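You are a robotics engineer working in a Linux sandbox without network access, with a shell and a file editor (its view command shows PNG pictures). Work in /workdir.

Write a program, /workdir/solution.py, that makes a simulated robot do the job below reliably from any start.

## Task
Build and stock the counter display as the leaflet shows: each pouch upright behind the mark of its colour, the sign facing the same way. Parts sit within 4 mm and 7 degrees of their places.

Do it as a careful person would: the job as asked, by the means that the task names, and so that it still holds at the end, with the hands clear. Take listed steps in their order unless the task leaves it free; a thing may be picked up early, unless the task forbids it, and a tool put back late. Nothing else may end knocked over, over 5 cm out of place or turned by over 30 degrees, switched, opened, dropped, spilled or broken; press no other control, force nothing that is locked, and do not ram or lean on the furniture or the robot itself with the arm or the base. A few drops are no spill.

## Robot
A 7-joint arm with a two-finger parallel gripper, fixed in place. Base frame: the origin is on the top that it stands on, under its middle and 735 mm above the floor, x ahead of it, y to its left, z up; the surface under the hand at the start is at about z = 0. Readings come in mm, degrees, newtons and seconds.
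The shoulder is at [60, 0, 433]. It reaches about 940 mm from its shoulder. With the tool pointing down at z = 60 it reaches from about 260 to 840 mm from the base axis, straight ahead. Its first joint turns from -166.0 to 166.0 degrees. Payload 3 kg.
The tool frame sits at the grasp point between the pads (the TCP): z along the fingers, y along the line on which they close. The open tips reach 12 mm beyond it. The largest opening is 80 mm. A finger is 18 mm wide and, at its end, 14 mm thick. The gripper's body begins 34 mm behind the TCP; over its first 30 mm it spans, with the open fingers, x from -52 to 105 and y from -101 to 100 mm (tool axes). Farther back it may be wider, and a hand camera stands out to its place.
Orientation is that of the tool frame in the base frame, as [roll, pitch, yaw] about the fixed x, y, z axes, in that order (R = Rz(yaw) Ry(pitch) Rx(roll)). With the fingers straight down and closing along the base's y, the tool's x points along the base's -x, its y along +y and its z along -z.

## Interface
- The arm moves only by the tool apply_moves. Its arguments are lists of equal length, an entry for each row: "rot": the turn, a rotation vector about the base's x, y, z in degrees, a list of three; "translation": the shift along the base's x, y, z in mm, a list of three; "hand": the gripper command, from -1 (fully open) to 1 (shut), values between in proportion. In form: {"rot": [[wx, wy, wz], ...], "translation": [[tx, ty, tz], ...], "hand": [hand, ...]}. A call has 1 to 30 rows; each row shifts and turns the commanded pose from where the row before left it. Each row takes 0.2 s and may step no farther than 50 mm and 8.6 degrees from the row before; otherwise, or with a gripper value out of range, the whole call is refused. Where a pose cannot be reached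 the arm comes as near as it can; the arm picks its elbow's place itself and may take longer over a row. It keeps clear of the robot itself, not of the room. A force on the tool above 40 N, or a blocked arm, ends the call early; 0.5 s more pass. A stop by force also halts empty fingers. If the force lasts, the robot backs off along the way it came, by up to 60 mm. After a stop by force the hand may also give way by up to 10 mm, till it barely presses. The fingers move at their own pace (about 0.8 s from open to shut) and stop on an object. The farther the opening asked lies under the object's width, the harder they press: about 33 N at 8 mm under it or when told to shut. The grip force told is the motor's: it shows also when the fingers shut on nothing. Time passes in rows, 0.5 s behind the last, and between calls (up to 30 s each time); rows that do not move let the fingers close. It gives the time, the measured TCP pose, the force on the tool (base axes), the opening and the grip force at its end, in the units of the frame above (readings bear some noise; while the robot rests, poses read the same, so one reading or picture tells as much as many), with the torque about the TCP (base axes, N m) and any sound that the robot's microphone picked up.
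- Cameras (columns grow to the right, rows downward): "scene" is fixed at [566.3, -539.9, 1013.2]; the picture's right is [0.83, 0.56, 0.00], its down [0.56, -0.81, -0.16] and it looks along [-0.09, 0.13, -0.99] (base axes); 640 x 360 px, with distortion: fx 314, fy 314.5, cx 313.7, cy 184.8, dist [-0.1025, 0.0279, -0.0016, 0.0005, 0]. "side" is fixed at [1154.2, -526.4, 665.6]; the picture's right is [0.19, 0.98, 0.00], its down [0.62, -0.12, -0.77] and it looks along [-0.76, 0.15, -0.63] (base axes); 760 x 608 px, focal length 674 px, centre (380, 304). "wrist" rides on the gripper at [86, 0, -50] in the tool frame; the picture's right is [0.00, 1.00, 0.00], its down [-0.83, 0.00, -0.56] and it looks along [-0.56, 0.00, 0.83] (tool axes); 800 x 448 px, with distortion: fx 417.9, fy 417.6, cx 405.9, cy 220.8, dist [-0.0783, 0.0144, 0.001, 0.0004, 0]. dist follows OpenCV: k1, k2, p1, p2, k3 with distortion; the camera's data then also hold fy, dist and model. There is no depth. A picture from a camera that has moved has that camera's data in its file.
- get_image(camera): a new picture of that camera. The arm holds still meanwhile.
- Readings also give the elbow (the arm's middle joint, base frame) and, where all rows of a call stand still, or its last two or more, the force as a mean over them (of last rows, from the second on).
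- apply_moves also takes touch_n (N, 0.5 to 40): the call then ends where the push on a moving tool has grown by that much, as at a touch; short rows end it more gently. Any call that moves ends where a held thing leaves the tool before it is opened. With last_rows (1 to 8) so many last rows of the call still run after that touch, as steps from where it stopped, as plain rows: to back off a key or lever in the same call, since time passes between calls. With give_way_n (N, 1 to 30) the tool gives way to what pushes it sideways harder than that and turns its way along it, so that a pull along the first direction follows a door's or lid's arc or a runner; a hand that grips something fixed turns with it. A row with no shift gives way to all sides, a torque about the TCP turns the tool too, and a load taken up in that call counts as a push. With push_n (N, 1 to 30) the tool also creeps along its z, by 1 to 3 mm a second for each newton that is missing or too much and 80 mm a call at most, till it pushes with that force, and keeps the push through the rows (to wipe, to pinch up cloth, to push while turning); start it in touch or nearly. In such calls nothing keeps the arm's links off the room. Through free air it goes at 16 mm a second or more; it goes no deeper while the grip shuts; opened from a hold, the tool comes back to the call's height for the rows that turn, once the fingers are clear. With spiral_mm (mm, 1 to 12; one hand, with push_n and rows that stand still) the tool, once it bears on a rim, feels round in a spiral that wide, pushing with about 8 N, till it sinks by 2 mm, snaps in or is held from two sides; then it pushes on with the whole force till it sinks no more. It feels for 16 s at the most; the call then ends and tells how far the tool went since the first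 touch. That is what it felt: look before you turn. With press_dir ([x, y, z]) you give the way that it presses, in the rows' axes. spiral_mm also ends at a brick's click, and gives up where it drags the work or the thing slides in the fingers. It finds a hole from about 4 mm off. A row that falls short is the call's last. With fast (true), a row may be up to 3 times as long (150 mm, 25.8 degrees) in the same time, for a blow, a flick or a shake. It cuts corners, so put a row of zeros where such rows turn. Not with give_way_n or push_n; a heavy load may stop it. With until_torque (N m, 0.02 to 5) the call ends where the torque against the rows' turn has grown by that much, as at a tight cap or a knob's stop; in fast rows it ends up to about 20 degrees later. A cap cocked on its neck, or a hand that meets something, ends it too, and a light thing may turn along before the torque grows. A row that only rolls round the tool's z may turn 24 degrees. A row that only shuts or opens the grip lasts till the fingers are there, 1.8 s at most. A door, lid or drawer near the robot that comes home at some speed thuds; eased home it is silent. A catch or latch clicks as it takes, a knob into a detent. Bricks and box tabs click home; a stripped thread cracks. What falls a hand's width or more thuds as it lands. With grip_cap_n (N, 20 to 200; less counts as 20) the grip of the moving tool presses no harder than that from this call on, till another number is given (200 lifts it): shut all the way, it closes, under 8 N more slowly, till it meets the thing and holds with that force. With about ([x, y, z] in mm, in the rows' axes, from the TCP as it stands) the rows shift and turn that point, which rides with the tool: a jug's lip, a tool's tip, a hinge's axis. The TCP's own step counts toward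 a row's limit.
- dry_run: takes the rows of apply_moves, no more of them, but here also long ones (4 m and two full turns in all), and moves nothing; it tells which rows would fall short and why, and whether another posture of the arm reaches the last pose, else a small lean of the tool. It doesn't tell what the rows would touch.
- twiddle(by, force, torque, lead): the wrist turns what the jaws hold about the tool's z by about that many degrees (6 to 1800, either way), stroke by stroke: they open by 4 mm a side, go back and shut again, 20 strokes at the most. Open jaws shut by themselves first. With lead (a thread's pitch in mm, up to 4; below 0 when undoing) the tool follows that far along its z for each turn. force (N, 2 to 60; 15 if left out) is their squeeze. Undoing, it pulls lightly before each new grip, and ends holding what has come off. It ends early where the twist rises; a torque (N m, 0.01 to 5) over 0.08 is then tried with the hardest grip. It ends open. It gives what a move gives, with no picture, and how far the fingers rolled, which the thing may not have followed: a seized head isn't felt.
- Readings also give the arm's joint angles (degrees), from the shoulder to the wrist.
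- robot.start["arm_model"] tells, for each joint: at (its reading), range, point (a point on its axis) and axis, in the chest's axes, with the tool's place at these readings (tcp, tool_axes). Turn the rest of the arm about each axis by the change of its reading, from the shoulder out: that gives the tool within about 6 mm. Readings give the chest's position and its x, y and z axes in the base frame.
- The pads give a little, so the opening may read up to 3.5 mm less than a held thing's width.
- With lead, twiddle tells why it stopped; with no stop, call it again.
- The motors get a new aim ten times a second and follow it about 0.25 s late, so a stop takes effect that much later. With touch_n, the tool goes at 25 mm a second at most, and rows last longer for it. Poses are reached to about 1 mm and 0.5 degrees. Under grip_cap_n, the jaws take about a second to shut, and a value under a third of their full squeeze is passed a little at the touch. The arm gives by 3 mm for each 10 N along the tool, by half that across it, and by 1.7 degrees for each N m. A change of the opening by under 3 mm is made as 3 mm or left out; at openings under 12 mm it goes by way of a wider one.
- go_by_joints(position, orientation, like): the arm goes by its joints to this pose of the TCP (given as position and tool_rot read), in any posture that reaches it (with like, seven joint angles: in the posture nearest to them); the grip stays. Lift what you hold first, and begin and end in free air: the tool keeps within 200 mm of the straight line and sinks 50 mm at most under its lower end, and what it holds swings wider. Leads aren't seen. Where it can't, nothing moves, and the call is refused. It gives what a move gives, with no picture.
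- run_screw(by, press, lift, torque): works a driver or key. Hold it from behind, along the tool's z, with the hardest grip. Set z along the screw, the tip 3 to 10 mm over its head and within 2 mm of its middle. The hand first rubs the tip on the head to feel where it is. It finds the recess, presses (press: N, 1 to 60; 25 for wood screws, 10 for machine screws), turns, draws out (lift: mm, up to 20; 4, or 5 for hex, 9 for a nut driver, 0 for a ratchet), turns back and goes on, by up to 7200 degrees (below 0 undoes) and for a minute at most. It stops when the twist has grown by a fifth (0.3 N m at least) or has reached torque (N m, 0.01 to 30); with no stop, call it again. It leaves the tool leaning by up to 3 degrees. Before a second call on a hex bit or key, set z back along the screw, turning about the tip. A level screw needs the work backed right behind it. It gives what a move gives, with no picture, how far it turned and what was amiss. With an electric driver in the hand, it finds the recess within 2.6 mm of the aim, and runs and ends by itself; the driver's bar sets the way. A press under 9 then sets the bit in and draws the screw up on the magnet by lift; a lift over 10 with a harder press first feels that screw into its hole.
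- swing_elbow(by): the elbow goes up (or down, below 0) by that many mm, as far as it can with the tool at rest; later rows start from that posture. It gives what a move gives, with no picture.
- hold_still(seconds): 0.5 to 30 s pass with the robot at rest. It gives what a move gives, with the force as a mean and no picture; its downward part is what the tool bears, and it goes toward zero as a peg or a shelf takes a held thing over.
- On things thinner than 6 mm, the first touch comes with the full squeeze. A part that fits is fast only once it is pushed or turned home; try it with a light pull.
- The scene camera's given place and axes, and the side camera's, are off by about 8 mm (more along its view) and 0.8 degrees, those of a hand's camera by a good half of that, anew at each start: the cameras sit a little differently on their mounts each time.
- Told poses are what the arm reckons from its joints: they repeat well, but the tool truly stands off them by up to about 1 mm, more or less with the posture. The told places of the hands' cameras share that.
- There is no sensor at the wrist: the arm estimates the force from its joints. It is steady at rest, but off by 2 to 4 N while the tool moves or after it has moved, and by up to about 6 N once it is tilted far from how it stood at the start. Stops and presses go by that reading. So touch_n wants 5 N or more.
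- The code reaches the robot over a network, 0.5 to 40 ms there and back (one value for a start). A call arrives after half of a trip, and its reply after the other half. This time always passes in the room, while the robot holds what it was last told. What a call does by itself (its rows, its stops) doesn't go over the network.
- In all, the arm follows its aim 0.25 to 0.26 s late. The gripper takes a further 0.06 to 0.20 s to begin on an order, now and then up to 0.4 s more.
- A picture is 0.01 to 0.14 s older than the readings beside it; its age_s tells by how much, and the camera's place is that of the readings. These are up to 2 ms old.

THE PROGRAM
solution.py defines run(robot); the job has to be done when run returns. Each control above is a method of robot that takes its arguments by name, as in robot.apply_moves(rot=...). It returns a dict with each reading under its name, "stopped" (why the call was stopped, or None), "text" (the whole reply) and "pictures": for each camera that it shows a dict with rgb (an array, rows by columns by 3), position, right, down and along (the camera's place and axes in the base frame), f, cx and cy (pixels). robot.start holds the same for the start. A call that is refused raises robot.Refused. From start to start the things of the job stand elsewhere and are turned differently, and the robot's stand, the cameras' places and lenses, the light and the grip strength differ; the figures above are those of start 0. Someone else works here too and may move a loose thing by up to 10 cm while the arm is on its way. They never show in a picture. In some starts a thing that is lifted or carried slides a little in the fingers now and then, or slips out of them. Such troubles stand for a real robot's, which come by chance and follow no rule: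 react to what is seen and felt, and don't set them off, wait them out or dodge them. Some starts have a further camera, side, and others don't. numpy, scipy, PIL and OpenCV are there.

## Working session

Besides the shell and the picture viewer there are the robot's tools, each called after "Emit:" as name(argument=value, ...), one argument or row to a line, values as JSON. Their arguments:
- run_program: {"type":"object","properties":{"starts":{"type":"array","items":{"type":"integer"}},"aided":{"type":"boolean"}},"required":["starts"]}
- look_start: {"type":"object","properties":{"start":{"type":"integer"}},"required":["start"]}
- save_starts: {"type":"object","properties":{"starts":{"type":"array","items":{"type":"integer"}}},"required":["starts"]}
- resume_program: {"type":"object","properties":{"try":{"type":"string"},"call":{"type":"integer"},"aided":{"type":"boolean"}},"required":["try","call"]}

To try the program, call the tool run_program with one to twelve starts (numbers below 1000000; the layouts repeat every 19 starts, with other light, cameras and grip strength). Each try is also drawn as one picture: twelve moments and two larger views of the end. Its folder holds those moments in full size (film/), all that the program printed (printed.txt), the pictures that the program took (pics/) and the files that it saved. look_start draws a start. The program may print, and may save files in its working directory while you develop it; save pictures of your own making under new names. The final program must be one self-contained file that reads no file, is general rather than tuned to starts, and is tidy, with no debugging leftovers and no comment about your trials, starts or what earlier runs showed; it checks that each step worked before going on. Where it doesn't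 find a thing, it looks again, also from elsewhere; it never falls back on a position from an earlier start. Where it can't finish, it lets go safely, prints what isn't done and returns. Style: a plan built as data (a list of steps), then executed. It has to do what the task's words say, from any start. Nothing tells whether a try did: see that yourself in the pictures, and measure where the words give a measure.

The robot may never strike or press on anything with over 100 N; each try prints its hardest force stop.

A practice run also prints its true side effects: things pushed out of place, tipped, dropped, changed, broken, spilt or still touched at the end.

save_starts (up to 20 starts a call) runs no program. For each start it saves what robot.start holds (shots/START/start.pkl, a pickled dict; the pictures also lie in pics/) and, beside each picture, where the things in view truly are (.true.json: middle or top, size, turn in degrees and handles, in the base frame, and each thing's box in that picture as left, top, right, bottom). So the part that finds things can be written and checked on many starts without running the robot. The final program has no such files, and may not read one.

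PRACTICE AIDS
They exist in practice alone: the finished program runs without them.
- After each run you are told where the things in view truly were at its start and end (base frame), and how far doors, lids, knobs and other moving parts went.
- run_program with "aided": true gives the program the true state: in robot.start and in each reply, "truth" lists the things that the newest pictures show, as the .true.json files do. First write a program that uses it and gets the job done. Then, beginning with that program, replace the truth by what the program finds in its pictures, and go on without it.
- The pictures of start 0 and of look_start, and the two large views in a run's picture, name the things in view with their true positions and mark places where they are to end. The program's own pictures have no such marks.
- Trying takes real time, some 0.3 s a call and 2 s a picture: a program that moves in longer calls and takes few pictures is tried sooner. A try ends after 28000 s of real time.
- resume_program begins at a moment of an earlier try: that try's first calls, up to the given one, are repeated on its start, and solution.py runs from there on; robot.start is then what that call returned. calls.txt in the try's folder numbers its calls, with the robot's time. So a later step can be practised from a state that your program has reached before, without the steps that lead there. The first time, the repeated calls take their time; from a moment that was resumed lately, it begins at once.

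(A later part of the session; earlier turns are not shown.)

```bash
cd /workdir; cat src/25_kinds.py src/30_arm.py src/40_planner.py
```

```text
# ---------------------------------------------------------------- the kit and the plan

@dataclass(frozen=True, eq=False)
class Kind:
    name: str
    shape: Shape
    patches: tuple              # level cuts (x, y, half length, half width, z) in which its colour shows
    colourings: tuple           # the colours that those patches may have
    holds: tuple = ()           # places (x, y) on its upper edge where it may be held, the best first
    depth: float = 0.0          # how far under that edge the fingertips may go
    heading: float = 0.0        # of the hand, in the part's frame, for pads flat on its faces
    reversible: bool = False    # it may go in either way round
    leans: tuple = (0,)         # it yields to pads that lean by so much
    hops: tuple = ()            # sideways offsets (x, y) to try when it won't go in
    floor: float = 6.0          # the height at which it stands at first
    slack: float = 10.0         # it counts as home if it stops no farther over its seat
    pinch: float = 5.5          # the opening when it is held
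    sure: float = 0.68          # the share of its edges that proves it to be there

    @property
    def axes(self):
        """A pose in its middle, with x along it."""
        return shift(*self.shape.middle) @ spin(z=self.heading)

    def proved(self, fit, allowance=0.0):
        return fit.support > self.sure - allowance and fit.ends > 0.75 * self.sure - allowance / 2


def both_ways(*places, y=0):
    return ((0, y), *[(sign * x, y) for x in places for sign in (1, -1)])


def plain(*colours):
    return tuple((colour,) * 3 for colour in colours)


NUDGES = ((0, 0), (0, 0), (2.5, 0.8), (-2.5, -0.8), (2.5, -0.8), (-2.5, 0.8), (5.5, 0), (-5.5, 0))
BASE = Kind('base', base_shape(), tuple((x, -55, 25, 7, 24.6) for x in MARK_X), tuple(permutations(FLAVOURS)),
            floor=0.0)
SIDE = Kind('side', side_shape(), ((0, 0, 3, 51, 30), (0, 21, 3, 30, 75), (0, 40, 3, 12, 125)), plain('card'),
            tuple((0, y) for y in (42, 34, 24, 12, 4)), 34, heading=90, slack=6,
            hops=2 * both_ways(0.3, 0.1, 0.6) + both_ways(1, 1.5))
STEP = Kind('step block', step_shape(), ((0, 0, 89, 17, 46), (0, 16, 89, 3, 60)), plain('blue'),
            both_ways(12, 24, 32, 38, y=16), 12, slack=5,
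            hops=((0, 0), (0, 0), (-0.1, 0), (0, 0.8), (-0.1, -0.8), (0, 1.5), (0, -1.5)))
RAIL = Kind('rail', board_shape(36), ((0, 0, 108, 3, 34), (0, 0, 108, 3, 24)), plain('pink'),
            both_ways(8, 16, 24, 34), 24, reversible=True, hops=NUDGES)
SIGN = Kind('sign', board_shape(68), ((0, 0, 108, 3, 66), (0, 0, 108, 3, 54)), plain('yellow'),
            both_ways(8, 16, 24), 30, hops=NUDGES)
POUCH = Kind('pouch', pouch_shape(), ((0, 0, 21, 3, 76), (0, 0, 21, 7, 64)), plain(*FLAVOURS),
             both_ways(6, 12), 11, reversible=True, leans=(0, 5, -5, 10, -10), hops=NUDGES, pinch=1.1, sure=0.36)
PARTS = (SIGN, RAIL, SIDE, POUCH, STEP)


@dataclass(frozen=True)
class Step:
    name: str
    kind: Kind
    seat: tuple         # the middle of the part's foot, in the base's frame
    entry: float        # the height over the seat at which the part first comes between others
    mark: int = None    # the colour mark that a pouch stands behind
    drop: int = 0       # a part may be let go this far over its seat


PLAN = [
    Step('left side', SIDE, (-SIDE_X, 0, 10), 14),
    Step('right side', SIDE, (SIDE_X, 0, 10), 14),
    Step('step block', STEP, (0, 8, 16), 126),
    Step('front rail', RAIL, (0, -40, 30), 36),
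    Step('middle rail', RAIL, (0, -8, 70), 36),
    Step('back rail', RAIL, (0, 24, 105.2), 36),
    *[Step(f'back {place} pouch', POUCH, (MARK_X[mark], 9, 64), 78, mark)
      for mark, place in enumerate(('left', 'middle', 'right'))],
    *[Step(f'front {place} pouch', POUCH, (MARK_X[mark], -25, 24), 82, mark, drop=14)
      for mark, place in enumerate(('left', 'middle', 'right'))],
    Step('sign', SIGN, (0, 40, 142), 36),
]


@dataclass(eq=False)
class Thing:
    kind: Kind
    pose: np.ndarray
    colours: tuple = None
    step: Step = None       # the step that has put it into the display
    seated: bool = None     # whether it sits there as it should; None till that is seen

    @property
    def shape(self):
        return self.kind.shape

    @property
    def middle(self):
        return apply(self.pose, self.shape.middle)

    def overlaps(self, other):
        return (other.shape.distance(apply(inv(other.pose) @ self.pose, self.shape.skin)) < 2).mean() > 0.08


# ---------------------------------------------------------------- the arm

class Trouble(Exception):
    """Something went otherwise than planned; the step is begun anew."""


class Kinematics:
    """The arm's chain, for choosing postures with the elbow up and the joints off their stops."""

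    def __init__(self, start):
        model = start['arm_model']
        axes, origin = np.array(start['chest axes'], float).T, np.array(start['chest position'], float)
        self.at = np.array(model['at'], float)
        self.low, self.high = np.array(model['range'], float).T
        self.points = np.array(model['point']) @ axes.T + origin
        self.axes = np.array([unit(axes @ axis) for axis in model['axis']])
        self.tool = pose(axes @ np.array(model['tool_axes']).T, axes @ model['tcp'] + origin)
        self.shoulder = self.points[0]

    def bearing(self, places):
        away = np.asarray(places)[..., :2] - self.shoulder[:2]
        return np.degrees(np.arctan2(away[..., 1], away[..., 0]))

    def forward(self, joints):
        """Tool poses, and each joint's point and axis, for rows of joint angles."""
        chain = np.tile(np.eye(4), (len(joints), 1, 1))
        points, axes = [], []
        for point, axis, angle in zip(self.points, self.axes, np.radians(joints - self.at).T):
            points.append(chain[:, :3, :3] @ point + chain[:, :3, 3])
            axes.append(chain[:, :3, :3] @ axis)
            twist = np.zeros((4, 4))
            twist[:3, :3], twist[:3, 3] = np.cross(np.eye(3), axis), np.cross(point, axis)
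            chain = chain @ (np.eye(4) + np.multiply.outer(np.sin(angle), twist)
                             + np.multiply.outer(1 - np.cos(angle), twist @ twist))
        return chain @ self.tool, np.stack(points, 1), np.stack(axes, 1)

    def solve(self, poses, seeds=None):
        """Joint angles for each tool pose, and how strained each posture is (inf if out of reach)."""
        poses = np.asarray(poses)
        if seeds is not None:
            return self.descend(poses, np.array(seeds, float))
        bearing = self.bearing(poses[:, :3, 3])
        heading = np.degrees(np.arctan2(poses[:, 1, 1], poses[:, 0, 1])) - 90
        middle = (self.low[6] + self.high[6]) / 2
        seeds = np.tile([0., 25, 0, 115, 0, 40, 0], (len(poses), 1))
        seeds[:, 0], seeds[:, 6] = bearing, middle + wrap(bearing - heading - middle)
        joints, strain = self.descend(poses, seeds.copy())
        hard = np.flatnonzero((strain > 5) & (joints[:, 3] > 100))
        for swing in (-30, 30) if len(hard) else ():
            other, other_strain = self.descend(poses[hard], seeds[hard] + [-swing, 0, swing, 0, 0, 0, 0])
            better = other_strain < strain[hard]
            joints[hard[better]], strain[hard[better]] = other[better], other_strain[better]
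        return joints, strain

    def descend(self, poses, joints):
        upright = np.array([0, 0, 1, 0, 0, 0, 0])
        margin = np.array([12, 12, 12, 6, 12, 8, 14])
        for count in range(28):
            tools, points, axes = self.forward(joints)
            turn = Rotation.from_matrix(poses[:, :3, :3] @ tools[:, :3, :3].transpose(0, 2, 1)).as_rotvec()
            error = np.hstack([poses[:, :3, 3] - tools[:, :3, 3], 300 * turn])
            jacobian = np.radians(np.concatenate([np.cross(axes, tools[:, None, :3, 3] - points), 300 * axes], 2))
            over = joints - np.clip(joints, self.low + margin, self.high - margin)
            ease = 0.01 if count < 23 else 0.0
            damping = 0.02 + ease * (60 * (over != 0) + upright)
            normal = jacobian @ jacobian.transpose(0, 2, 1) + damping[:, :, None] * np.eye(7)
            pull = (jacobian @ error[:, :, None])[:, :, 0] - ease * (60 * over + upright * joints)
            step = np.linalg.solve(normal, pull[:, :, None])[:, :, 0]
            joints += step * np.minimum(1, 20 / (np.abs(step).max(1, keepdims=True) + 1e-9))
        slack = np.minimum(joints - self.low, self.high - joints)
        out = np.radians(self.bearing(poses[:, :3, 3]))
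        elbow = points[:, 3] - self.shoulder
        aside = np.abs(elbow[:, 1] * np.cos(out) - elbow[:, 0] * np.sin(out))
        behind = np.maximum(0, -elbow[:, 0] * np.cos(out) - elbow[:, 1] * np.sin(out))
        strain = (aside / 80) ** 2 + (behind / 70) ** 2 + (np.maximum(0, 55 - joints[:, 3]) / 10) ** 2
        strain += 6 * (np.maximum(0, 1 - slack / (2 * margin)) ** 2).sum(1)
        reached = (np.linalg.norm(error, axis=1) < 0.5) & (slack.min(1) > 1.5) & (joints[:, 3] > 32)
        natural = (aside < 160) & (behind < 130) & (np.abs(joints[:, 4]) < 70)
        return joints, np.where(reached & natural, strain, np.inf)


def between(start, end, share):
    turn = Rotation.from_matrix(end[:3, :3] @ start[:3, :3].T).as_rotvec() * share
    return pose(Rotation.from_rotvec(turn).as_matrix() @ start[:3, :3], start[:3, 3] + share * (end - start)[:3, 3])


def gap(start, end):
    """The distance and the angle between two poses."""
    step = difference(start, end)
    return np.linalg.norm(step[:3]), np.linalg.norm(step[3:])


class Arm:
    """The robot's controls, with the commanded pose (aim) and the measured one (tool) kept up to date."""

    def __init__(self, robot):
        self.robot = robot
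        self.kinematics = Kinematics(robot.start)
        self.note(robot.start)
        self.aim = self.tool
        self.asked_opening = min(self.opening, 80.0)
        self.told_mount = inv(self.tool) @ View(robot.start['pictures']['wrist']).told
        self.mount = np.eye(4)

    def note(self, reading):
        self.reading = reading
        self.tool = pose(Rotation.from_euler('xyz', reading['tool_rot'], degrees=True).as_matrix(), reading['position'])
        self.joints = np.array(reading['joint angles'], float)
        self.opening = reading['opening']
        if reading['stopped']:
            self.aim = self.tool
        return reading['stopped']

    def arrival(self):
        """None if the tool has come to its aim."""
        length, angle = gap(self.aim, self.tool)
        if length < 6 and angle < 4:
            return None
        self.aim = self.tool
        return 'the arm fell short'

    def glide(self, *goals, pace=30.0, **options):
        """Straight moves through the goals at pace mm a row.  Returns why they were stopped, or None."""
        rows = []
        for goal in goals:
            length, angle = gap(self.aim, goal)
            count = max(1, math.ceil(length / pace), math.ceil(angle / min(8.0, pace / 2)))
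            turn = Rotation.from_matrix(goal[:3, :3] @ self.aim[:3, :3].T).as_rotvec(degrees=True)
            rows += [((turn / count).tolist(), ((goal - self.aim)[:3, 3] / count).tolist())] * count
            self.aim = goal
        for first in range(0, len(rows), 30):
            turns, shifts = map(list, zip(*rows[first:first + 30]))
            hand = [1 - self.asked_opening / 40] * len(turns)
            if self.note(self.robot.apply_moves(rot=turns, translation=shifts, hand=hand, **options)):
                return self.reading['stopped']
        return self.arrival()

    def swing(self, goal, joints, splits=2):
        """A move by joints to a chosen posture, in parts if need be.  Returns why it was stopped, or None."""
        angles = Rotation.from_matrix(goal[:3, :3]).as_euler('xyz', degrees=True)
        try:
            reading = self.robot.go_by_joints(position=goal[:3, 3].tolist(), orientation=angles.tolist(),
                                              like=joints.tolist())
        except self.robot.Refused as refusal:
            halfway = (self.joints + joints) / 2
            via = self.kinematics.forward(halfway[None])[0][0]
            via[2, 3] = max(via[2, 3], min(self.aim[2, 3], goal[2, 3]))
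            if not splits:
                return str(refusal)
            return self.swing(via, halfway, splits - 1) or self.swing(goal, joints, splits - 1)
        self.aim = goal
        return self.note(reading) or self.arrival()

    def trim(self, goal, lead=(0, 0, 0), within=0.5):
        """Brings a point in the tool's frame to its place at the goal; the joints stick too much for a finer turn."""
        for _ in range(4):
            miss = apply(goal, lead) - apply(self.tool, lead)
            if gap(self.tool, goal)[1] > 0.6:
                stopped = self.glide(goal @ inv(self.tool) @ self.aim)
            elif np.linalg.norm(miss * (1, 1, 0.6)) > within:
                stopped = self.glide(shift(*0.8 * miss) @ self.aim)
            else:
                return
            if stopped:
                return

    def grip(self, opening):
        self.asked_opening = float(opening)
        return self.glide(self.aim)

    def rest(self, seconds=0.5):
        self.note(self.robot.hold_still(seconds=seconds))

    def look(self):
        """A picture from the hand camera, taken at rest."""
        self.rest()
        view = View(self.robot.get_image(camera='wrist')['pictures']['wrist'])
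        view.eye = view.told @ self.mount
        view.tool, view.opening = self.tool, self.opening
        return view

    def overview(self):
        return View(self.robot.get_image(camera='scene')['pictures']['scene'])


# ---------------------------------------------------------------- grasps and paths

PALM = palm_shape()
STAND = Shape([box((-225, 155), (-135, 225), (70, 102)), box((-70, 135), (-80, 80), (100, 520))])


def cloud_of(things):
    """Points all over the things and the robot's own stand."""
    return np.vstack([STAND.skin[STAND.skin[:, 0] > -80]] + [apply(thing.pose, thing.shape.skin) for thing in things])


def clearance(shape, place, cloud, enough):
    """The least distance of a shape from the cloud and the table top, up to enough."""
    low, high = shape.corners.min(0) - enough, shape.corners.max(0) + enough
    corners = apply(place, box(*zip(low, high)))
    cloud = cloud[((cloud > corners.min(0)) & (cloud < corners.max(0))).all(1)]
    local = apply(inv(place), cloud)
    local = local[((local > low) & (local < high)).all(1)]
    return min(enough, apply(place, shape.corners)[:, 2].min(), shape.distance(local).min(initial=enough))


def cramp(room):
    """The cost of having little clearance."""
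    return max(0, 4.5 - room) / 2 + 4 * max(0, 2 - room)


class Hand:
    """The room taken by the hand, with its fingers at some opening, and by the thing that it holds."""

    def __init__(self, opening=AJAR, load=None, grip=None):
        self.solids = [(PALM, np.eye(4)), (finger_shape(round(opening)), np.eye(4))]
        if load is not None:
            self.solids.append((load.shape, inv(grip)))

    def room(self, tool, cloud, enough=12.0):
        return min(clearance(shape, tool @ place, cloud, enough) for shape, place in self.solids)

    def corners(self, tool):
        return np.vstack([apply(tool @ place, shape.corners) for shape, place in self.solids])

    def lowest(self, tool):
        return self.corners(tool)[:, 2].min()

    def keeps_to(self, tool, target):
        """Whether the hand stays over its work: low down only close to it."""
        corners = self.corners(tool)
        aside = np.linalg.norm(corners[:, :2] - target[:2], axis=1)
        return (aside < np.where(corners[:, 2] > CRUISE - 15, 330, 150 + 0.3 * corners[:, 2])).all()


@dataclass
class Grasp:
    grip: np.ndarray            # the tool in the part's frame, once it is held
    lean: float = 0.0           # how the pads lean against the part as they shut
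    cost: float = 0.0
    seat: np.ndarray = None     # the part in the base's frame as it is let go

    def pick(self, place):
        return place @ self.grip @ spin(x=self.lean)


@lru_cache(maxsize=None)
def grasps_of(kind):
    """The ways to hold a part from above, with the pads well on it and the palm clear of it."""
    pad = np.array([(x, 0, z) for x in np.linspace(-8, 8, 5) for z in np.linspace(-7, 11.5, 12)])
    skin, grasps = kind.shape.skin, []
    for (rank, hold), flip, pitch in product(enumerate(kind.holds), (0, 180), PITCHES):
        column = apply(shift(*hold) @ spin(z=kind.heading), box((-5, 5), (0,), np.arange(30, 170, 0.5)))
        top = column[kind.shape.distance(column) < 0.01, 2].max()
        turn = hand_turn(kind.heading + flip, pitch)
        tip = apply(turn, box((-9, 9), (0,), (12,)))[:, 2].min()
        for lift in np.arange(0, kind.depth - 3.5, 3.5):
            grip = shift(*hold, top - kind.depth + lift - tip) @ turn
            covered = (kind.shape.distance(apply(grip, pad)) < 0.01).mean()
            if covered > 0.2 and PALM.distance(apply(inv(grip), skin)).min() > 4:
                cost = (pitch / 17) ** 2 + 0.08 * rank + 4 * (1 - covered) + 0.06 * lift + 8 * (covered < 0.33)
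                grasps += [Grasp(grip, lean, cost + (lean / 5) ** 2) for lean in kind.leans]
    return sorted(grasps, key=lambda grasp: grasp.cost)


class Planner:
    def __init__(self, kinematics):
        self.kinematics = kinematics

    @staticmethod
    def seatings(grasp, step, base, cloud, least):
        """The ways to set a part that is held so into its seat with the hand clear of the display."""
        hand = Hand(AJAR - 4)
        for turn in (0, 180) if step.kind.reversible else (0,):
            seat = shift(*step.seat) @ spin(z=turn)
            room = hand.room(base @ shift(z=step.drop) @ seat @ grasp.grip, cloud)
            if room > least:
                drop = next(drop for drop in range(step.drop + 1) if drop == step.drop
                            or hand.room(base @ shift(z=drop) @ seat @ grasp.grip, cloud) > 1.5)
                yield replace(grasp, seat=shift(z=drop) @ seat, cost=grasp.cost + 0.1 * drop + cramp(room))

    def best_seating(self, grasps, step, base, cloud, least=1.5):
        grasps = [seating for grasp in grasps for seating in self.seatings(grasp, step, base, cloud, least)]
        if not grasps:
            return None
        seated = np.array([base @ grasp.seat @ grasp.grip for grasp in grasps])
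        joints, strain = self.kinematics.solve(seated)
        strain = np.maximum(strain, self.kinematics.solve(shift(z=step.entry + 25) @ seated, joints)[1])
        best = min((replace(grasp, cost=grasp.cost + extra) for grasp, extra in zip(grasps, strain)),
                   key=lambda grasp: grasp.cost)
        return best if np.isfinite(best.cost) else None

    def choose(self, thing, step, base, others, failed):
        """The best grasp that serves both to take a part and to seat it, unlike those that failed, or None."""
        cloud, hand = cloud_of(others), Hand()
        grasps = grasps_of(thing.kind)
        picks = np.array([grasp.pick(thing.pose) for grasp in grasps])
        joints, strain = self.kinematics.solve(picks)
        fit = np.flatnonzero(np.isfinite(strain))
        if len(fit):
            above = self.kinematics.solve(shift(z=thing.kind.depth + 18) @ picks[fit], joints[fit])[1]
            strain[fit] = np.maximum(strain[fit], above)
        for grip in failed:
            strain += [6 * (np.linalg.norm(gap(grip, grasp.grip)) < 16) for grasp in grasps]
        ranked = sorted((grasp.cost + strain[i], i) for i, grasp in enumerate(grasps) if np.isfinite(strain[i]))
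        best = None
        for first in range(0, min(len(ranked), 600), 20):
            if best and ranked[first][0] > best.cost - 1:
                break
            rooms = [(hand.room(picks[i], cloud), cost, i) for cost, i in ranked[first:first + 20]]
            batch = [replace(grasps[i], cost=cost + cramp(room)) for room, cost, i in rooms if room > 0.5]
            found = self.best_seating(batch, step, base, cloud)
            if found and (not best or found.cost < best.cost):
                best = found
        return best

    def climb(self, tool, joints, hand, cloud, height):
        """Poses and postures from a pose upward till all that the hand bears is over a height."""
        path = [(tool, joints)]
        changes = list(product((0, 25, -25), (0, 7, -7)))
        while hand.lowest(tool) < height - 1 and len(path) < 14:
            rise = min(45, height - hand.lowest(tool) + 3)
            outward = spin(z=self.kinematics.bearing(tool[:3, 3]))
            options = [shift(*tool[:3, 3]) @ outward @ shift(x=out, z=rise) @ spin(y=lean) @ outward.T
                       @ pose(tool[:3, :3], 0) for out, lean in changes]
            postures, strain = self.kinematics.solve(options, [joints] * len(options))
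            costs = np.minimum(strain, 1e3) + [abs(out) / 40 + abs(lean) / 9 for out, lean in changes]
            best = next(i for i in np.argsort(costs)
                        if i == 0 or min(hand.room(between(tool, options[i], share), cloud) for share in (0.5, 1)) > 8)
            tool, joints = options[best], postures[best]
            path.append((tool, joints))
        return path

    def straight(self, start, goal, joints, hand, cloud):
        """Whether a short straight move keeps the arm at ease and the hand clear."""
        length, angle = gap(start, goal)
        if length > 260 or angle > 50:
            return False
        path = [between(start, goal, share) for share in np.linspace(0, 1, 3 + int(length / 20 + angle / 8))]
        strain = self.kinematics.solve(path, [joints] * len(path))[1]
        rooms = [hand.room(tool, cloud, 20) for tool in path]
        return np.isfinite(strain[1:]).all() and min(rooms) > min(rooms[0], rooms[-1]) - 1

    def vantages(self, target, distance, headings, camera, hand, cloud, count, over):
        """Tool poses over a height that show a point from far apart; the first headings are preferred.

        camera is the pose, in the tool's frame, whose z runs through where the point is to be in the picture.
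        """
        tools, costs = [], []
        for (rank, heading), pitch, stretch in product(enumerate(headings), (-8, -20, 4, 16, -32, 28), (1, 1.2, 1.45)):
            turn = hand_turn(heading, pitch)
            tools.append(shift(*target - apply(turn @ camera, (0, 0, distance * stretch))) @ turn)
            costs.append(0.1 * rank + ((pitch + 8) / 20) ** 2 + 6 * (stretch - 1))
        tools = np.array(tools)
        costs = costs + self.kinematics.solve(tools)[1]
        sights = (tools @ camera)[:, :3, 2]
        chosen = []
        while len(chosen) < count and np.isfinite(costs.min()):
            best = costs.argmin()
            costs[best] = np.inf
            tool = tools[best]
            if hand.lowest(tool) > over and hand.keeps_to(tool, target) and hand.room(tool, cloud, 30) >= 30:
                chosen.append(tool)
                costs += 6 * np.exp(-(np.linalg.norm(sights - sights[best], axis=1) / 0.45) ** 2)
        return chosen
```

```bash
cd /workdir; cat src/50_finding.py
```

```text
# ---------------------------------------------------------------- finding things by their colours

@lru_cache(maxsize=None)
def stencils(patch, cell):
    """For each turn, weights on the grid that add up a patch and take away a ring round it."""
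    x, y, length, width, _ = patch
    reach = cell * math.ceil((math.hypot(abs(x) + length, abs(y) + width) + 16) / cell)
    cells = np.arange(-reach, reach + 1, cell)
    grid = np.stack(np.meshgrid(cells, cells, [0.0]), -1)[:, :, 0]
    result = []
    for yaw in range(0, 360, cell):
        local = apply(spin(z=-yaw), grid)
        outside = np.maximum(np.abs(local[..., 0] - x) - length, np.abs(local[..., 1] - y) - width)
        core, ring = np.clip(0.5 - outside / cell, 0, 1), np.clip(2 - np.abs(outside - 10) / cell, 0, 1)
        result.append((core / core.sum() - ring / ring.sum()).astype(np.float32))
    return result


def guesses(views, kind, centre, radius, cell, others=()):
    """Upright things whose coloured patches show at the same place in all the views: (score, thing), best first."""
    cells = np.arange(-radius, radius + 1, cell)
    grid = np.stack(np.meshgrid(cells + centre[0], cells + centre[1], [kind.floor]), -1)[:, :, 0]

    @lru_cache(maxsize=None)
    def response(patch, colour):
        points = grid + (0, 0, patch[4])
        seen = np.array([view.open_to(points.reshape(-1, 3), None, others).reshape(grid.shape[:2]) for view in views])
        logs = np.log([sample(view.likeness(colour), view.project(points)).clip(0) + 0.08 for view in views])
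        plane = np.exp((logs * seen).sum(0) / seen.sum(0).clip(1)) * (seen.sum(0) >= min(2, len(views)))
        return np.array([cv2.filter2D(plane.astype(np.float32), -1, stencil) for stencil in stencils(patch, cell)])

    found = []
    for colours in kind.colourings:
        scores = np.mean([response(patch, colour) for patch, colour in zip(kind.patches, colours)], 0)
        scores = scores[:180 // cell] if kind.reversible else scores
        for _ in range(10):
            turn, row, column = np.unravel_index(scores.argmax(), scores.shape)
            if scores[turn, row, column] < 0.15:
                break
            found.append((scores[turn, row, column], Thing(kind, shift(*grid[row, column]) @ spin(z=cell * turn), colours)))
            near = (turn + np.arange(-60 // cell, 60 // cell + 1)) % len(scores)
            spot = np.abs(apply(inv(found[-1][1].pose), grid)[..., :2] - kind.shape.middle[:2]) < kind.shape.half[:2] + 12
            scores[(near[:, None], *np.nonzero(spot.all(2)))] = 0
    return sorted(found, key=lambda guess: -guess[0])


def facing(views, sign, others):
    """The sign's pose with its print on its front, or None if neither face shows enough."""
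    votes = []
    for view in views:
        slant = unit(view.eye[:3, 3] - sign.middle) @ sign.pose[:3, 1]
        points = apply(sign.pose, box(np.arange(-90, 90, 1.5), (math.copysign(3, slant),), np.arange(38, 60, 1.5)))
        points = points[view.open_to(points, None, others)]
        if abs(slant) > 0.18 and len(points) > 1000:
            red, green, _ = sample(view.smooth, view.project(points)[None])[0].clip(0).T + 8
            printed = np.ptp(np.percentile(np.log(green / red), (10, 90))) > 0.12
            votes.append(-slant if printed else slant)
    return sign.pose @ spin(z=0 if sum(votes) > 0 else 180) if votes else None


def identify(views, kind, centre, known, wanted):
    """The standing parts of a kind, other than the known ones, whose colours and edges the views show."""
    fits = []
    inside = [guess for guess in guesses(views, kind, centre, 300, 3, known) if math.dist(guess[1].middle, centre) < 250]
    for score, guess in inside[:wanted + 12]:
        if not any(guess.overlaps(other) for other in known):
            fit = fit_edges(views, kind.shape, guess.pose, (4, 4, 0.6, 0.3, 0.3, 3), known, kind.axes)
            if fit.good(kind.sure - 0.1):
                fits.append((fit.support + fit.ends + score, replace(guess, pose=fit.pose)))
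    found = []
    for _, thing in sorted(fits, key=lambda fit: -fit[0]):
        if len(found) < wanted and not any(thing.overlaps(other) for other in known + found):
            found.append(thing)
    return found


def next_lead(hints, visited):
    """The place most worth a look, from hints (worth, place) and the places looked at already."""
    worth, places = (np.array(column, float) for column in zip(*hints))
    for place in visited:
        worth *= 1 - 0.8 * np.exp(-(np.linalg.norm((places - place)[:, :2], axis=1) / 150) ** 2)
    near = np.linalg.norm(places - places[worth.argmax()], axis=1) < 200
    return np.average(places[near], axis=0, weights=worth[near] ** 3)


def ring(centre, radius):
    return [centre + apply(spin(z=angle), (radius, 0, 0)) for angle in range(0, 360, 60)]
```

```bash
cd /workdir; cat src/60_job.py
```

```text
# ---------------------------------------------------------------- getting about and looking

ALL_ROUND = np.arange(0, 360, 30)
ASKANCE = np.array([60, -60, 90, -90, 120, -120, 30, -30])
# Doubts for edge fits: shifts along and turns about the x, y and z of a part or, for a held one, of the tool.
STILL = (1.5, 1.5, 0.6, 0.3, 0.3, 0.7)
ACROSS = (0.3, 1.2, 0.4, 0.3, 0.3, 0.7)
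SEATED = (1.5, 1.5, 1.5, 1.5, 1, 1)
ROUGH = (7, 7, 10, 1.2, 1.2, 3)
FIRM = (0.6, 1.2, 0.6, 0.5, 0.4, 0.4)
SLID = (3, 1.2, 6, 0.6, 4, 0.5)
SWUNG = (3, 1.2, 6, 0.6, 14, 0.5)


def heading_of(tool):
    return yaw_of(tool @ spin(z=90)) - 90


class Workplace:
    """What is known to stand about and to be in the hand, and the moves and looks that rest on that."""

    def __init__(self, robot):
        self.arm = Arm(robot)
        self.planner = Planner(self.arm.kinematics)
        self.things = []        # the base and all known parts but the held one
        self.base = None
        self.held = None
        self.grip = None        # the tool in the frame of the held part, as last seen
        self.taken = None       # the same, as it was taken or after it last slid

    def others(self, thing):
        return [other for other in self.things if other is not thing]

    def built(self):
        return [thing for thing in self.things if thing.step]

    def hand(self):
        return Hand(self.arm.asked_opening if self.held is None else 6, self.held, self.grip)

    def move(self, *goals, **options):
        stopped = self.arm.glide(*goals, **options)
        if stopped:
            raise Trouble(f'a move was stopped: {stopped}')

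    def rise(self):
        path = self.planner.climb(self.arm.aim, self.arm.joints, self.hand(), cloud_of(self.things), CRUISE)
        self.move(*[tool for tool, _ in path[1:]])

    def travel(self, goal):
        """To a pose in free air: straight if that is easy, else up, over by the joints, and down."""
        arm, hand, cloud = self.arm, self.hand(), cloud_of(self.things)
        if self.planner.straight(arm.aim, goal, arm.joints, hand, cloud):
            return self.move(goal)
        joints, strain = arm.kinematics.solve([goal])
        if np.isinf(strain[0]):
            raise Trouble('a pose is out of reach')
        down = self.planner.climb(goal, joints[0], hand, cloud, CRUISE)[::-1]
        self.rise()
        stopped = arm.swing(*down[0])
        if stopped:
            raise Trouble(f'a swing was stopped: {stopped}')
        self.move(*[tool for tool, _ in down[1:]])

    def look(self):
        view = self.arm.look()
        if self.held:
            self.measure_grip(view)
            view.carried = [replace(self.held, pose=view.tool @ inv(self.grip))]
        return view

    def look_at(self, target, distance, headings=ALL_ROUND, count=1, over=0):
        camera = self.arm.told_mount @ spin(x=7, y=22 if self.held else 0)
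        tools = self.planner.vantages(target, distance, headings, camera, self.hand(), cloud_of(self.things),
                                      count, over)
        bearing = self.arm.kinematics.bearing(target)
        views = []
        for tool in sorted(tools, key=lambda tool: wrap(bearing - heading_of(tool) + 45)):
            self.travel(tool)
            views.append(self.look())
        return views

    def fit(self, thing, views, doubt=STILL):
        """Fits a thing that stands on the counter; the doubt's x runs along it."""
        place = thing.pose if thing.step else levelled(thing.pose, thing.kind.floor)
        return fit_edges(views, thing.shape, place, doubt, self.others(thing), thing.kind.axes)

    def holds(self):
        return 0.4 * self.held.kind.pinch < self.arm.opening < self.held.kind.pinch + 2.5

    def measure_grip(self, view):
        """Where the held part sits between the pads.  A pouch shows too little of itself edge-on."""
        part, place = self.held, view.tool @ inv(self.taken)
        if not self.holds():
            raise Trouble(f'the {part.kind.name} has left the hand')
        if part.kind is POUCH:
            return
        fit = firm = fit_edges([view], part.shape, place, FIRM, self.things, self.taken)
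        for doubt in (SLID, SWUNG) if firm.support < 0.62 else ():
            loose = fit_edges([view], part.shape, place, doubt, self.things, self.taken)
            if loose.support > fit.support + 0.15 and loose.count > 0.6 * firm.count:
                fit = loose
        if not fit.good(0.45, 15):
            raise Trouble(f'the {part.kind.name} is not in the hand as it was')
        self.grip = inv(fit.pose) @ view.tool
        if fit is not firm:
            self.taken = self.grip

    def measure_display(self, views):
        """Corrects the display's pose; where little of the base shows, the parts in it must show where they were."""
        fit = self.fit(self.base, views)
        if fit.good(0.65):
            return self.move_display(fit.pose)
        fits = [fit] + [self.fit(part, views) for part in self.built() if part.kind is not POUCH]
        if sum(fit.count * (0.55 - fit.support) for fit in fits) > 8:
            raise Trouble('the display is not where it was')

    def move_display(self, place):
        change = place @ inv(self.base.pose)
        for thing in [self.base] + self.built():
            thing.pose = change @ thing.pose


class Scout(Workplace):
    """Finds the base and the loose parts."""

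    calibrated = False

    def high(self):
        return 200 if self.held else CRUISE - 15

    def overview_hints(self, kinds):
        view = self.arm.overview()
        gaze = apply(view.eye, (0, 0, -view.eye[2, 3] / view.eye[2, 2]))
        found = [guess for kind in kinds for guess in guesses([view], kind, gaze, 510, 5)[:6]]
        return [(score, thing.middle) for score, thing in found] + [(0.1, place) for place in ring(gaze, 200)]

    def find_display(self):
        visited = []
        for _ in range(5):
            headings = ALL_ROUND
            if self.base and not visited:
                lead = self.base.middle
                headings = yaw_of(self.base.pose) + 90 + np.array([0, 25, -25, 50, -50, 75, -75])
            else:
                lead = next_lead(self.overview_hints([BASE]), visited)
            visited.append(lead)
            views = self.look_at(lead, 440, np.roll(headings, 4 * len(visited) - 4), over=self.high())
            if views and self.spot_display(views, lead) and self.pin_display():
                return
        raise Trouble('the base is not to be found')

    def spot_display(self, views, centre):
        kind = replace(BASE, colourings=(self.base.colours,)) if self.built() else BASE
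        fits = []
        for _, guess in guesses(views, kind, centre, 240, 4)[:4]:
            parts = [replace(part, pose=guess.pose @ inv(self.base.pose) @ part.pose) for part in self.built()]
            fits.append((fit_edges(views, BASE.shape, guess.pose, ROUGH, parts), guess))
        fit, guess = max(fits, key=lambda fit: fit[0].support, default=(Fit(None), None))
        if not fit.good(0.6, 60):
            return False
        if self.base is None:
            self.base = guess
            self.things.append(guess)
        self.base.colours = guess.colours
        self.move_display(fit.pose)
        return True

    def pin_display(self):
        """Measures the base closely.  The first time, it also shows how the hand camera sits on its mount."""
        arm = self.arm
        if self.calibrated:
            fit = self.fit(self.base, self.look_at(self.base.middle, 350, count=2, over=190), (3, 3, 0.6, 0.3, 0.3, 1))
            if fit.good():
                self.move_display(fit.pose)
            return fit.good()
        views = self.look_at(self.base.middle, 310, count=6, over=190)
        mount, place, quality = calibrate(views, BASE.shape, self.base.pose, arm.mount)
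        if len(views) > 2 and quality > 0.8:
            arm.mount, self.base.pose, self.calibrated = mount, place, True
        return self.calibrated

    def missing(self):
        """How many parts of each kind are not known."""
        known = [thing.kind for thing in self.things + [self.held] if thing]
        counts = {kind: sum(step.kind is kind for step in PLAN) - known.count(kind) for kind in PARTS}
        return {kind: count for kind, count in counts.items() if count > 0}

    def find_parts(self, former):
        visited = []
        while self.missing() and len(visited) < 7:
            hints = [(1.0, thing.middle) for thing in former if thing.kind in self.missing()]
            if len(visited) > 1 or not hints:
                hints += self.overview_hints(kind for kind in self.missing() if kind is not SIDE)
                hints += [(0.35, thing.middle) for thing in self.others(self.base) if not thing.step]
                hints += [(0.2, place) for place in ring(self.base.middle, 280)]
            lead = next_lead([hint for hint in hints if 140 < math.dist(hint[1], self.base.middle) < 480], visited)
            views = self.look_at(lead, 420, ALL_ROUND + 15 * len(visited), count=3, over=self.high())
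            visited.append(lead)
            if views:
                self.spot_parts(views, lead)

    def spot_parts(self, views, centre):
        first = len(self.things)
        for kind, count in self.missing().items():
            self.things += identify(views, kind, centre, self.things, count)
        for part in self.things[first:]:
            fit = self.fit(part, views)
            part.pose = fit.pose
            place = facing(views, part, self.others(part)) if part.kind is SIGN else fit.pose
            if part.kind.proved(fit) and fit.count > 50 and place is not None:
                part.pose = place
            else:
                self.things.remove(part)

    def survey(self):
        self.rise()
        former = [thing for thing in self.others(self.base) if not thing.step]
        self.things = [thing for thing in self.things if thing not in former]
        try:
            self.find_display()
        except Trouble:
            self.things += former
            raise
        self.find_parts(former)


# ---------------------------------------------------------------- the job

class Job(Scout):
    def select(self, step, failed):
        """The part for a step and the grasp for it.  The back row gets the pouches that are harder to take."""
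        parts = [part for part in self.things if part.step is step] or [
            part for part in self.things if part.kind is step.kind and not part.step
            and (step.mark is None or part.colours[0] == self.base.colours[step.mark])]
        options = [(part, self.planner.choose(part, step, self.base.pose, self.others(part), failed)) for part in parts]
        options = [option for option in options if option[1]]
        if not options:
            raise Trouble(f'no {step.kind.name} can be taken' if parts else f'no {step.kind.name} is to be found')
        return (max if step.kind is POUCH and not failed else min)(options, key=lambda option: option[1].cost)

    def locate(self, part, views, doubt):
        fit = self.fit(part, views, doubt)
        if not (part.kind.proved(fit, 0.08) if doubt is STILL else fit.good(part.kind.sure - 0.12, 10)):
            raise Trouble(f'the {part.kind.name} is not where it was')
        part.pose = fit.pose

    def take(self, part, grasp, failed):
        arm, depth = self.arm, part.kind.depth
        if abs(arm.asked_opening - AJAR) > 1:
            arm.grip(AJAR)
        if not part.step:
            headings = heading_of(grasp.pick(part.pose)) + ASKANCE
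            self.locate(part, self.look_at(part.middle, 150 + part.shape.radius, headings, count=2), STILL)
        self.travel(shift(z=depth + 18) @ grasp.pick(part.pose))
        self.locate(part, [self.look()], ACROSS)
        goal = grasp.pick(part.pose)
        failed.append(grasp.grip)
        self.move(shift(z=depth + 4) @ goal)
        self.move(goal, pace=4, touch_n=TOUCH)
        arm.trim(goal)
        arm.grip(0)
        self.things.remove(part)
        self.held, self.grip, self.taken = part, grasp.grip, grasp.grip
        part.step = part.seated = None
        if not self.holds():
            raise Trouble(f'the fingers did not get the {part.kind.name}')
        self.move(shift(z=22) @ arm.aim, pace=5)
        self.look()

    def tool_for(self, place):
        """The tool's pose with the held part at a pose in the base's frame."""
        return self.base.pose @ place @ self.grip

    def sight(self):
        """Measures the held part and the display in one picture.  Returns the part's pose in the base's frame."""
        view = self.look()
        self.measure_display([view])
        return inv(self.base.pose) @ view.tool @ inv(self.grip)

    def feel(self, *places, touch=TOUCH):
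        """Moves the held part slowly through poses in the base's frame.  False if it meets something."""
        lag = self.arm.aim @ inv(self.arm.tool)
        return not self.arm.glide(*[lag @ self.tool_for(place) for place in places], pace=2, touch_n=touch)

    def hover(self, place, lead, within):
        self.move(self.tool_for(place), pace=6)
        self.arm.trim(self.tool_for(place), apply(inv(self.grip), lead), within)

    def slot_in(self, seat, entry, hop):
        """A side has next to no play, so its back corner goes in first and is drawn to the slot's end."""
        corner = (0, 53, 0)

        def tilted(y, z, tilt, x=0.0):
            return shift(x, y, entry + z) @ seat @ shift(*corner) @ spin(x=-tilt) @ inv(shift(*corner))

        for offset in (hop[0], hop[0] / 2):
            self.hover(tilted(-2.5, 2, 4, offset), corner, 0.25)
            if self.feel(tilted(-2.5, -4.5, 4, offset)):
                self.feel(tilted(1, -4.5, 4), tilted(1.3, -4.5, 1), tilted(0.8, -7, 0), tilted(0.3, -entry - 2, 0),
                          touch=TOUCH + 2)
                return

    def tip_in(self, seat, entry, hop):
        """The step block's ends don't show while it is held, so one goes in well short and makes room for the other."""
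        end = math.copysign(1, hop[0])
        corner = (90.3 * end, 0, 0)

        def tilted(x, z, tilt):
            return shift(x * end, 0, entry + z) @ seat @ shift(*corner) @ spin(y=tilt * end) @ inv(shift(*corner))

        self.hover(tilted(-6, 3, 4), corner, 0.5)
        self.feel(tilted(-6, -7, 4), tilted(2.5, -7, 4), tilted(2.5, -7, 0), tilted(0, -10, 0))

    def set_in(self, step, seat, height, hop):
        self.hover(shift(*hop, height) @ seat, (0, 0, 0), 0.5)
        end = shift(*np.clip(hop, -1, 1), 0.3 if step.kind is POUCH else -1.5) @ seat
        self.feel(*([shift(*hop, height - 10) @ seat] if height > 14 else []), end)

    def seat(self, step):
        part = self.held
        grasp = self.planner.best_seating([Grasp(self.grip)], step, self.base.pose, cloud_of(self.things), least=0.3)
        if grasp is None:
            raise Trouble(f'the {part.kind.name} cannot be seated as it is held')
        seat = grasp.seat
        aside = shift(y=-85) if step.kind is STEP else np.eye(4)
        self.travel(self.tool_for(aside @ shift(z=205 - step.seat[2]) @ seat))
        self.sight()
        self.move(self.tool_for(aside @ shift(z=step.entry + 16) @ seat))
        self.move(self.tool_for(aside @ shift(z=step.entry + 6) @ seat), pace=4, touch_n=TOUCH)
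        self.sight()
        height = step.entry + 4
        for hop in step.kind.hops:
            if step.kind is SIDE:
                self.slot_in(seat, step.entry, hop)
            elif step.kind is STEP and height > step.entry:
                self.tip_in(seat, step.entry, hop)
            else:
                self.set_in(step, seat, height, hop)
            place = self.sight()
            short = np.abs(apply(place, part.shape.corners) - apply(seat, part.shape.corners))[:, 2].max()
            if short < step.kind.slack:
                part.pose, part.step = self.base.pose @ place, step
                return
            if gap(self.grip, grasp.grip)[1] > 9:
                break
            height = step.entry + 3 if step.kind is SIDE else short + 3
            self.move(shift(z=max(0, seat[2, 3] + height - place[2, 3])) @ self.arm.aim, pace=6)
        raise Trouble(f'the {step.name} will not go in')

    def release(self):
        part, self.held = self.held, None
        self.things.append(part)
        self.arm.grip(AJAR)
        self.move(shift(z=part.kind.depth + 12) @ self.arm.aim, pace=10)
        return part

    def put_back(self):
        """Stands the held part where it was taken from."""
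        goal = self.held.pose @ self.grip
        self.travel(shift(z=30) @ goal)
        self.arm.trim(shift(z=30) @ goal)
        self.arm.glide(shift(z=-31) @ self.arm.aim, pace=2, touch_n=TOUCH)
        self.release()

    def judge(self, part, views, doubt, tolerance):
        """Measures a part in the display."""
        turn = 180 * round(yaw_of(inv(self.base.pose) @ part.pose) / 180)
        goal = self.base.pose @ shift(*part.step.seat) @ spin(z=turn)
        fit = fit_edges(views, part.shape, goal, doubt, self.others(part))
        part.seated = None
        if fit.count > 15 and part.kind.proved(fit, 0.1):
            middle = shift(*part.shape.middle)
            x, y, z, *turn = difference(goal @ middle, fit.pose @ middle)
            part.pose = fit.pose
            part.seated = bool(math.hypot(x, y) < tolerance and abs(z) < 3 and np.linalg.norm(turn) < 5.5)

    def inspect(self, part, tolerance):
        """Checks that a part sits as it should, with a second, fuller look if it seems not to."""
        headings, views = heading_of(self.arm.aim) + ASKANCE, []
        for doubt in (SEATED, 2.5 * np.array(SEATED)):
            views += self.look_at(part.middle, 270, ALL_ROUND if views else headings, count=2 + bool(views))
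            self.measure_display(views)
            self.judge(part, views, doubt, tolerance)
            if part.seated:
                return
        if part.seated is None:
            self.things.remove(part)
        raise Trouble(f'the {part.step.name} does not sit as it should')

    def perform(self, step, failed):
        part = next((part for part in self.built() if part.step is step), None)
        if part is None or part.seated is False:
            if self.held is None:
                part, grasp = self.select(step, failed)
                self.take(part, grasp, failed)
            self.seat(step)
            part = self.release()
        self.inspect(part, 2.6 if len(failed) < 2 else 3.5)

    def review(self):
        views = self.look_at(apply(self.base.pose, (0, 0, 80)), 330, count=3)
        self.measure_display(views)
        for part in self.built():
            if part.kind not in (SIDE, STEP):
                self.judge(part, views, SEATED, 3.5)
                part.seated = part.seated or None

    def free_hand(self, keep):
        """Opens a hand that has lost its part, and puts back a part that is not to be kept."""
        if self.held and not self.holds():
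            self.held = None
            self.arm.grip(AJAR)
        if self.held and not keep:
            self.put_back()

    def attempt(self, action, *arguments):
        """Tries an action till it works; after each setback all is looked over anew.  Returns whether it worked."""
        troubled = None
        for count in range(6):
            try:
                if count or self.base is None:
                    keep, troubled = self.held is not troubled, self.held
                    self.free_hand(keep)
                    self.survey()
                action(*arguments)
                return True
            except (Trouble, self.arm.robot.Refused) as trouble:
                print(f'Setback: {trouble}')
                self.arm.aim = self.arm.tool
                if 'to be found' in str(trouble) and count > 1:
                    break
        return False

    def undone(self):
        return [step for step in PLAN if not any(part.step is step and part.seated for part in self.things)]

    def work_through(self, steps):
        return all(self.attempt(self.perform, step, []) for step in steps)

    def run(self):
        if self.work_through(PLAN) and self.attempt(self.review):
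            self.work_through(self.undone())
        try:
            self.free_hand(keep=False)
            self.rise()
        except Trouble as trouble:
            print(f'Setback: {trouble}')
        print('Not done: ' + ', '.join(step.name for step in self.undone()) if self.undone() else 'The display is done.')


def run(robot):
    Job(robot).run()
```

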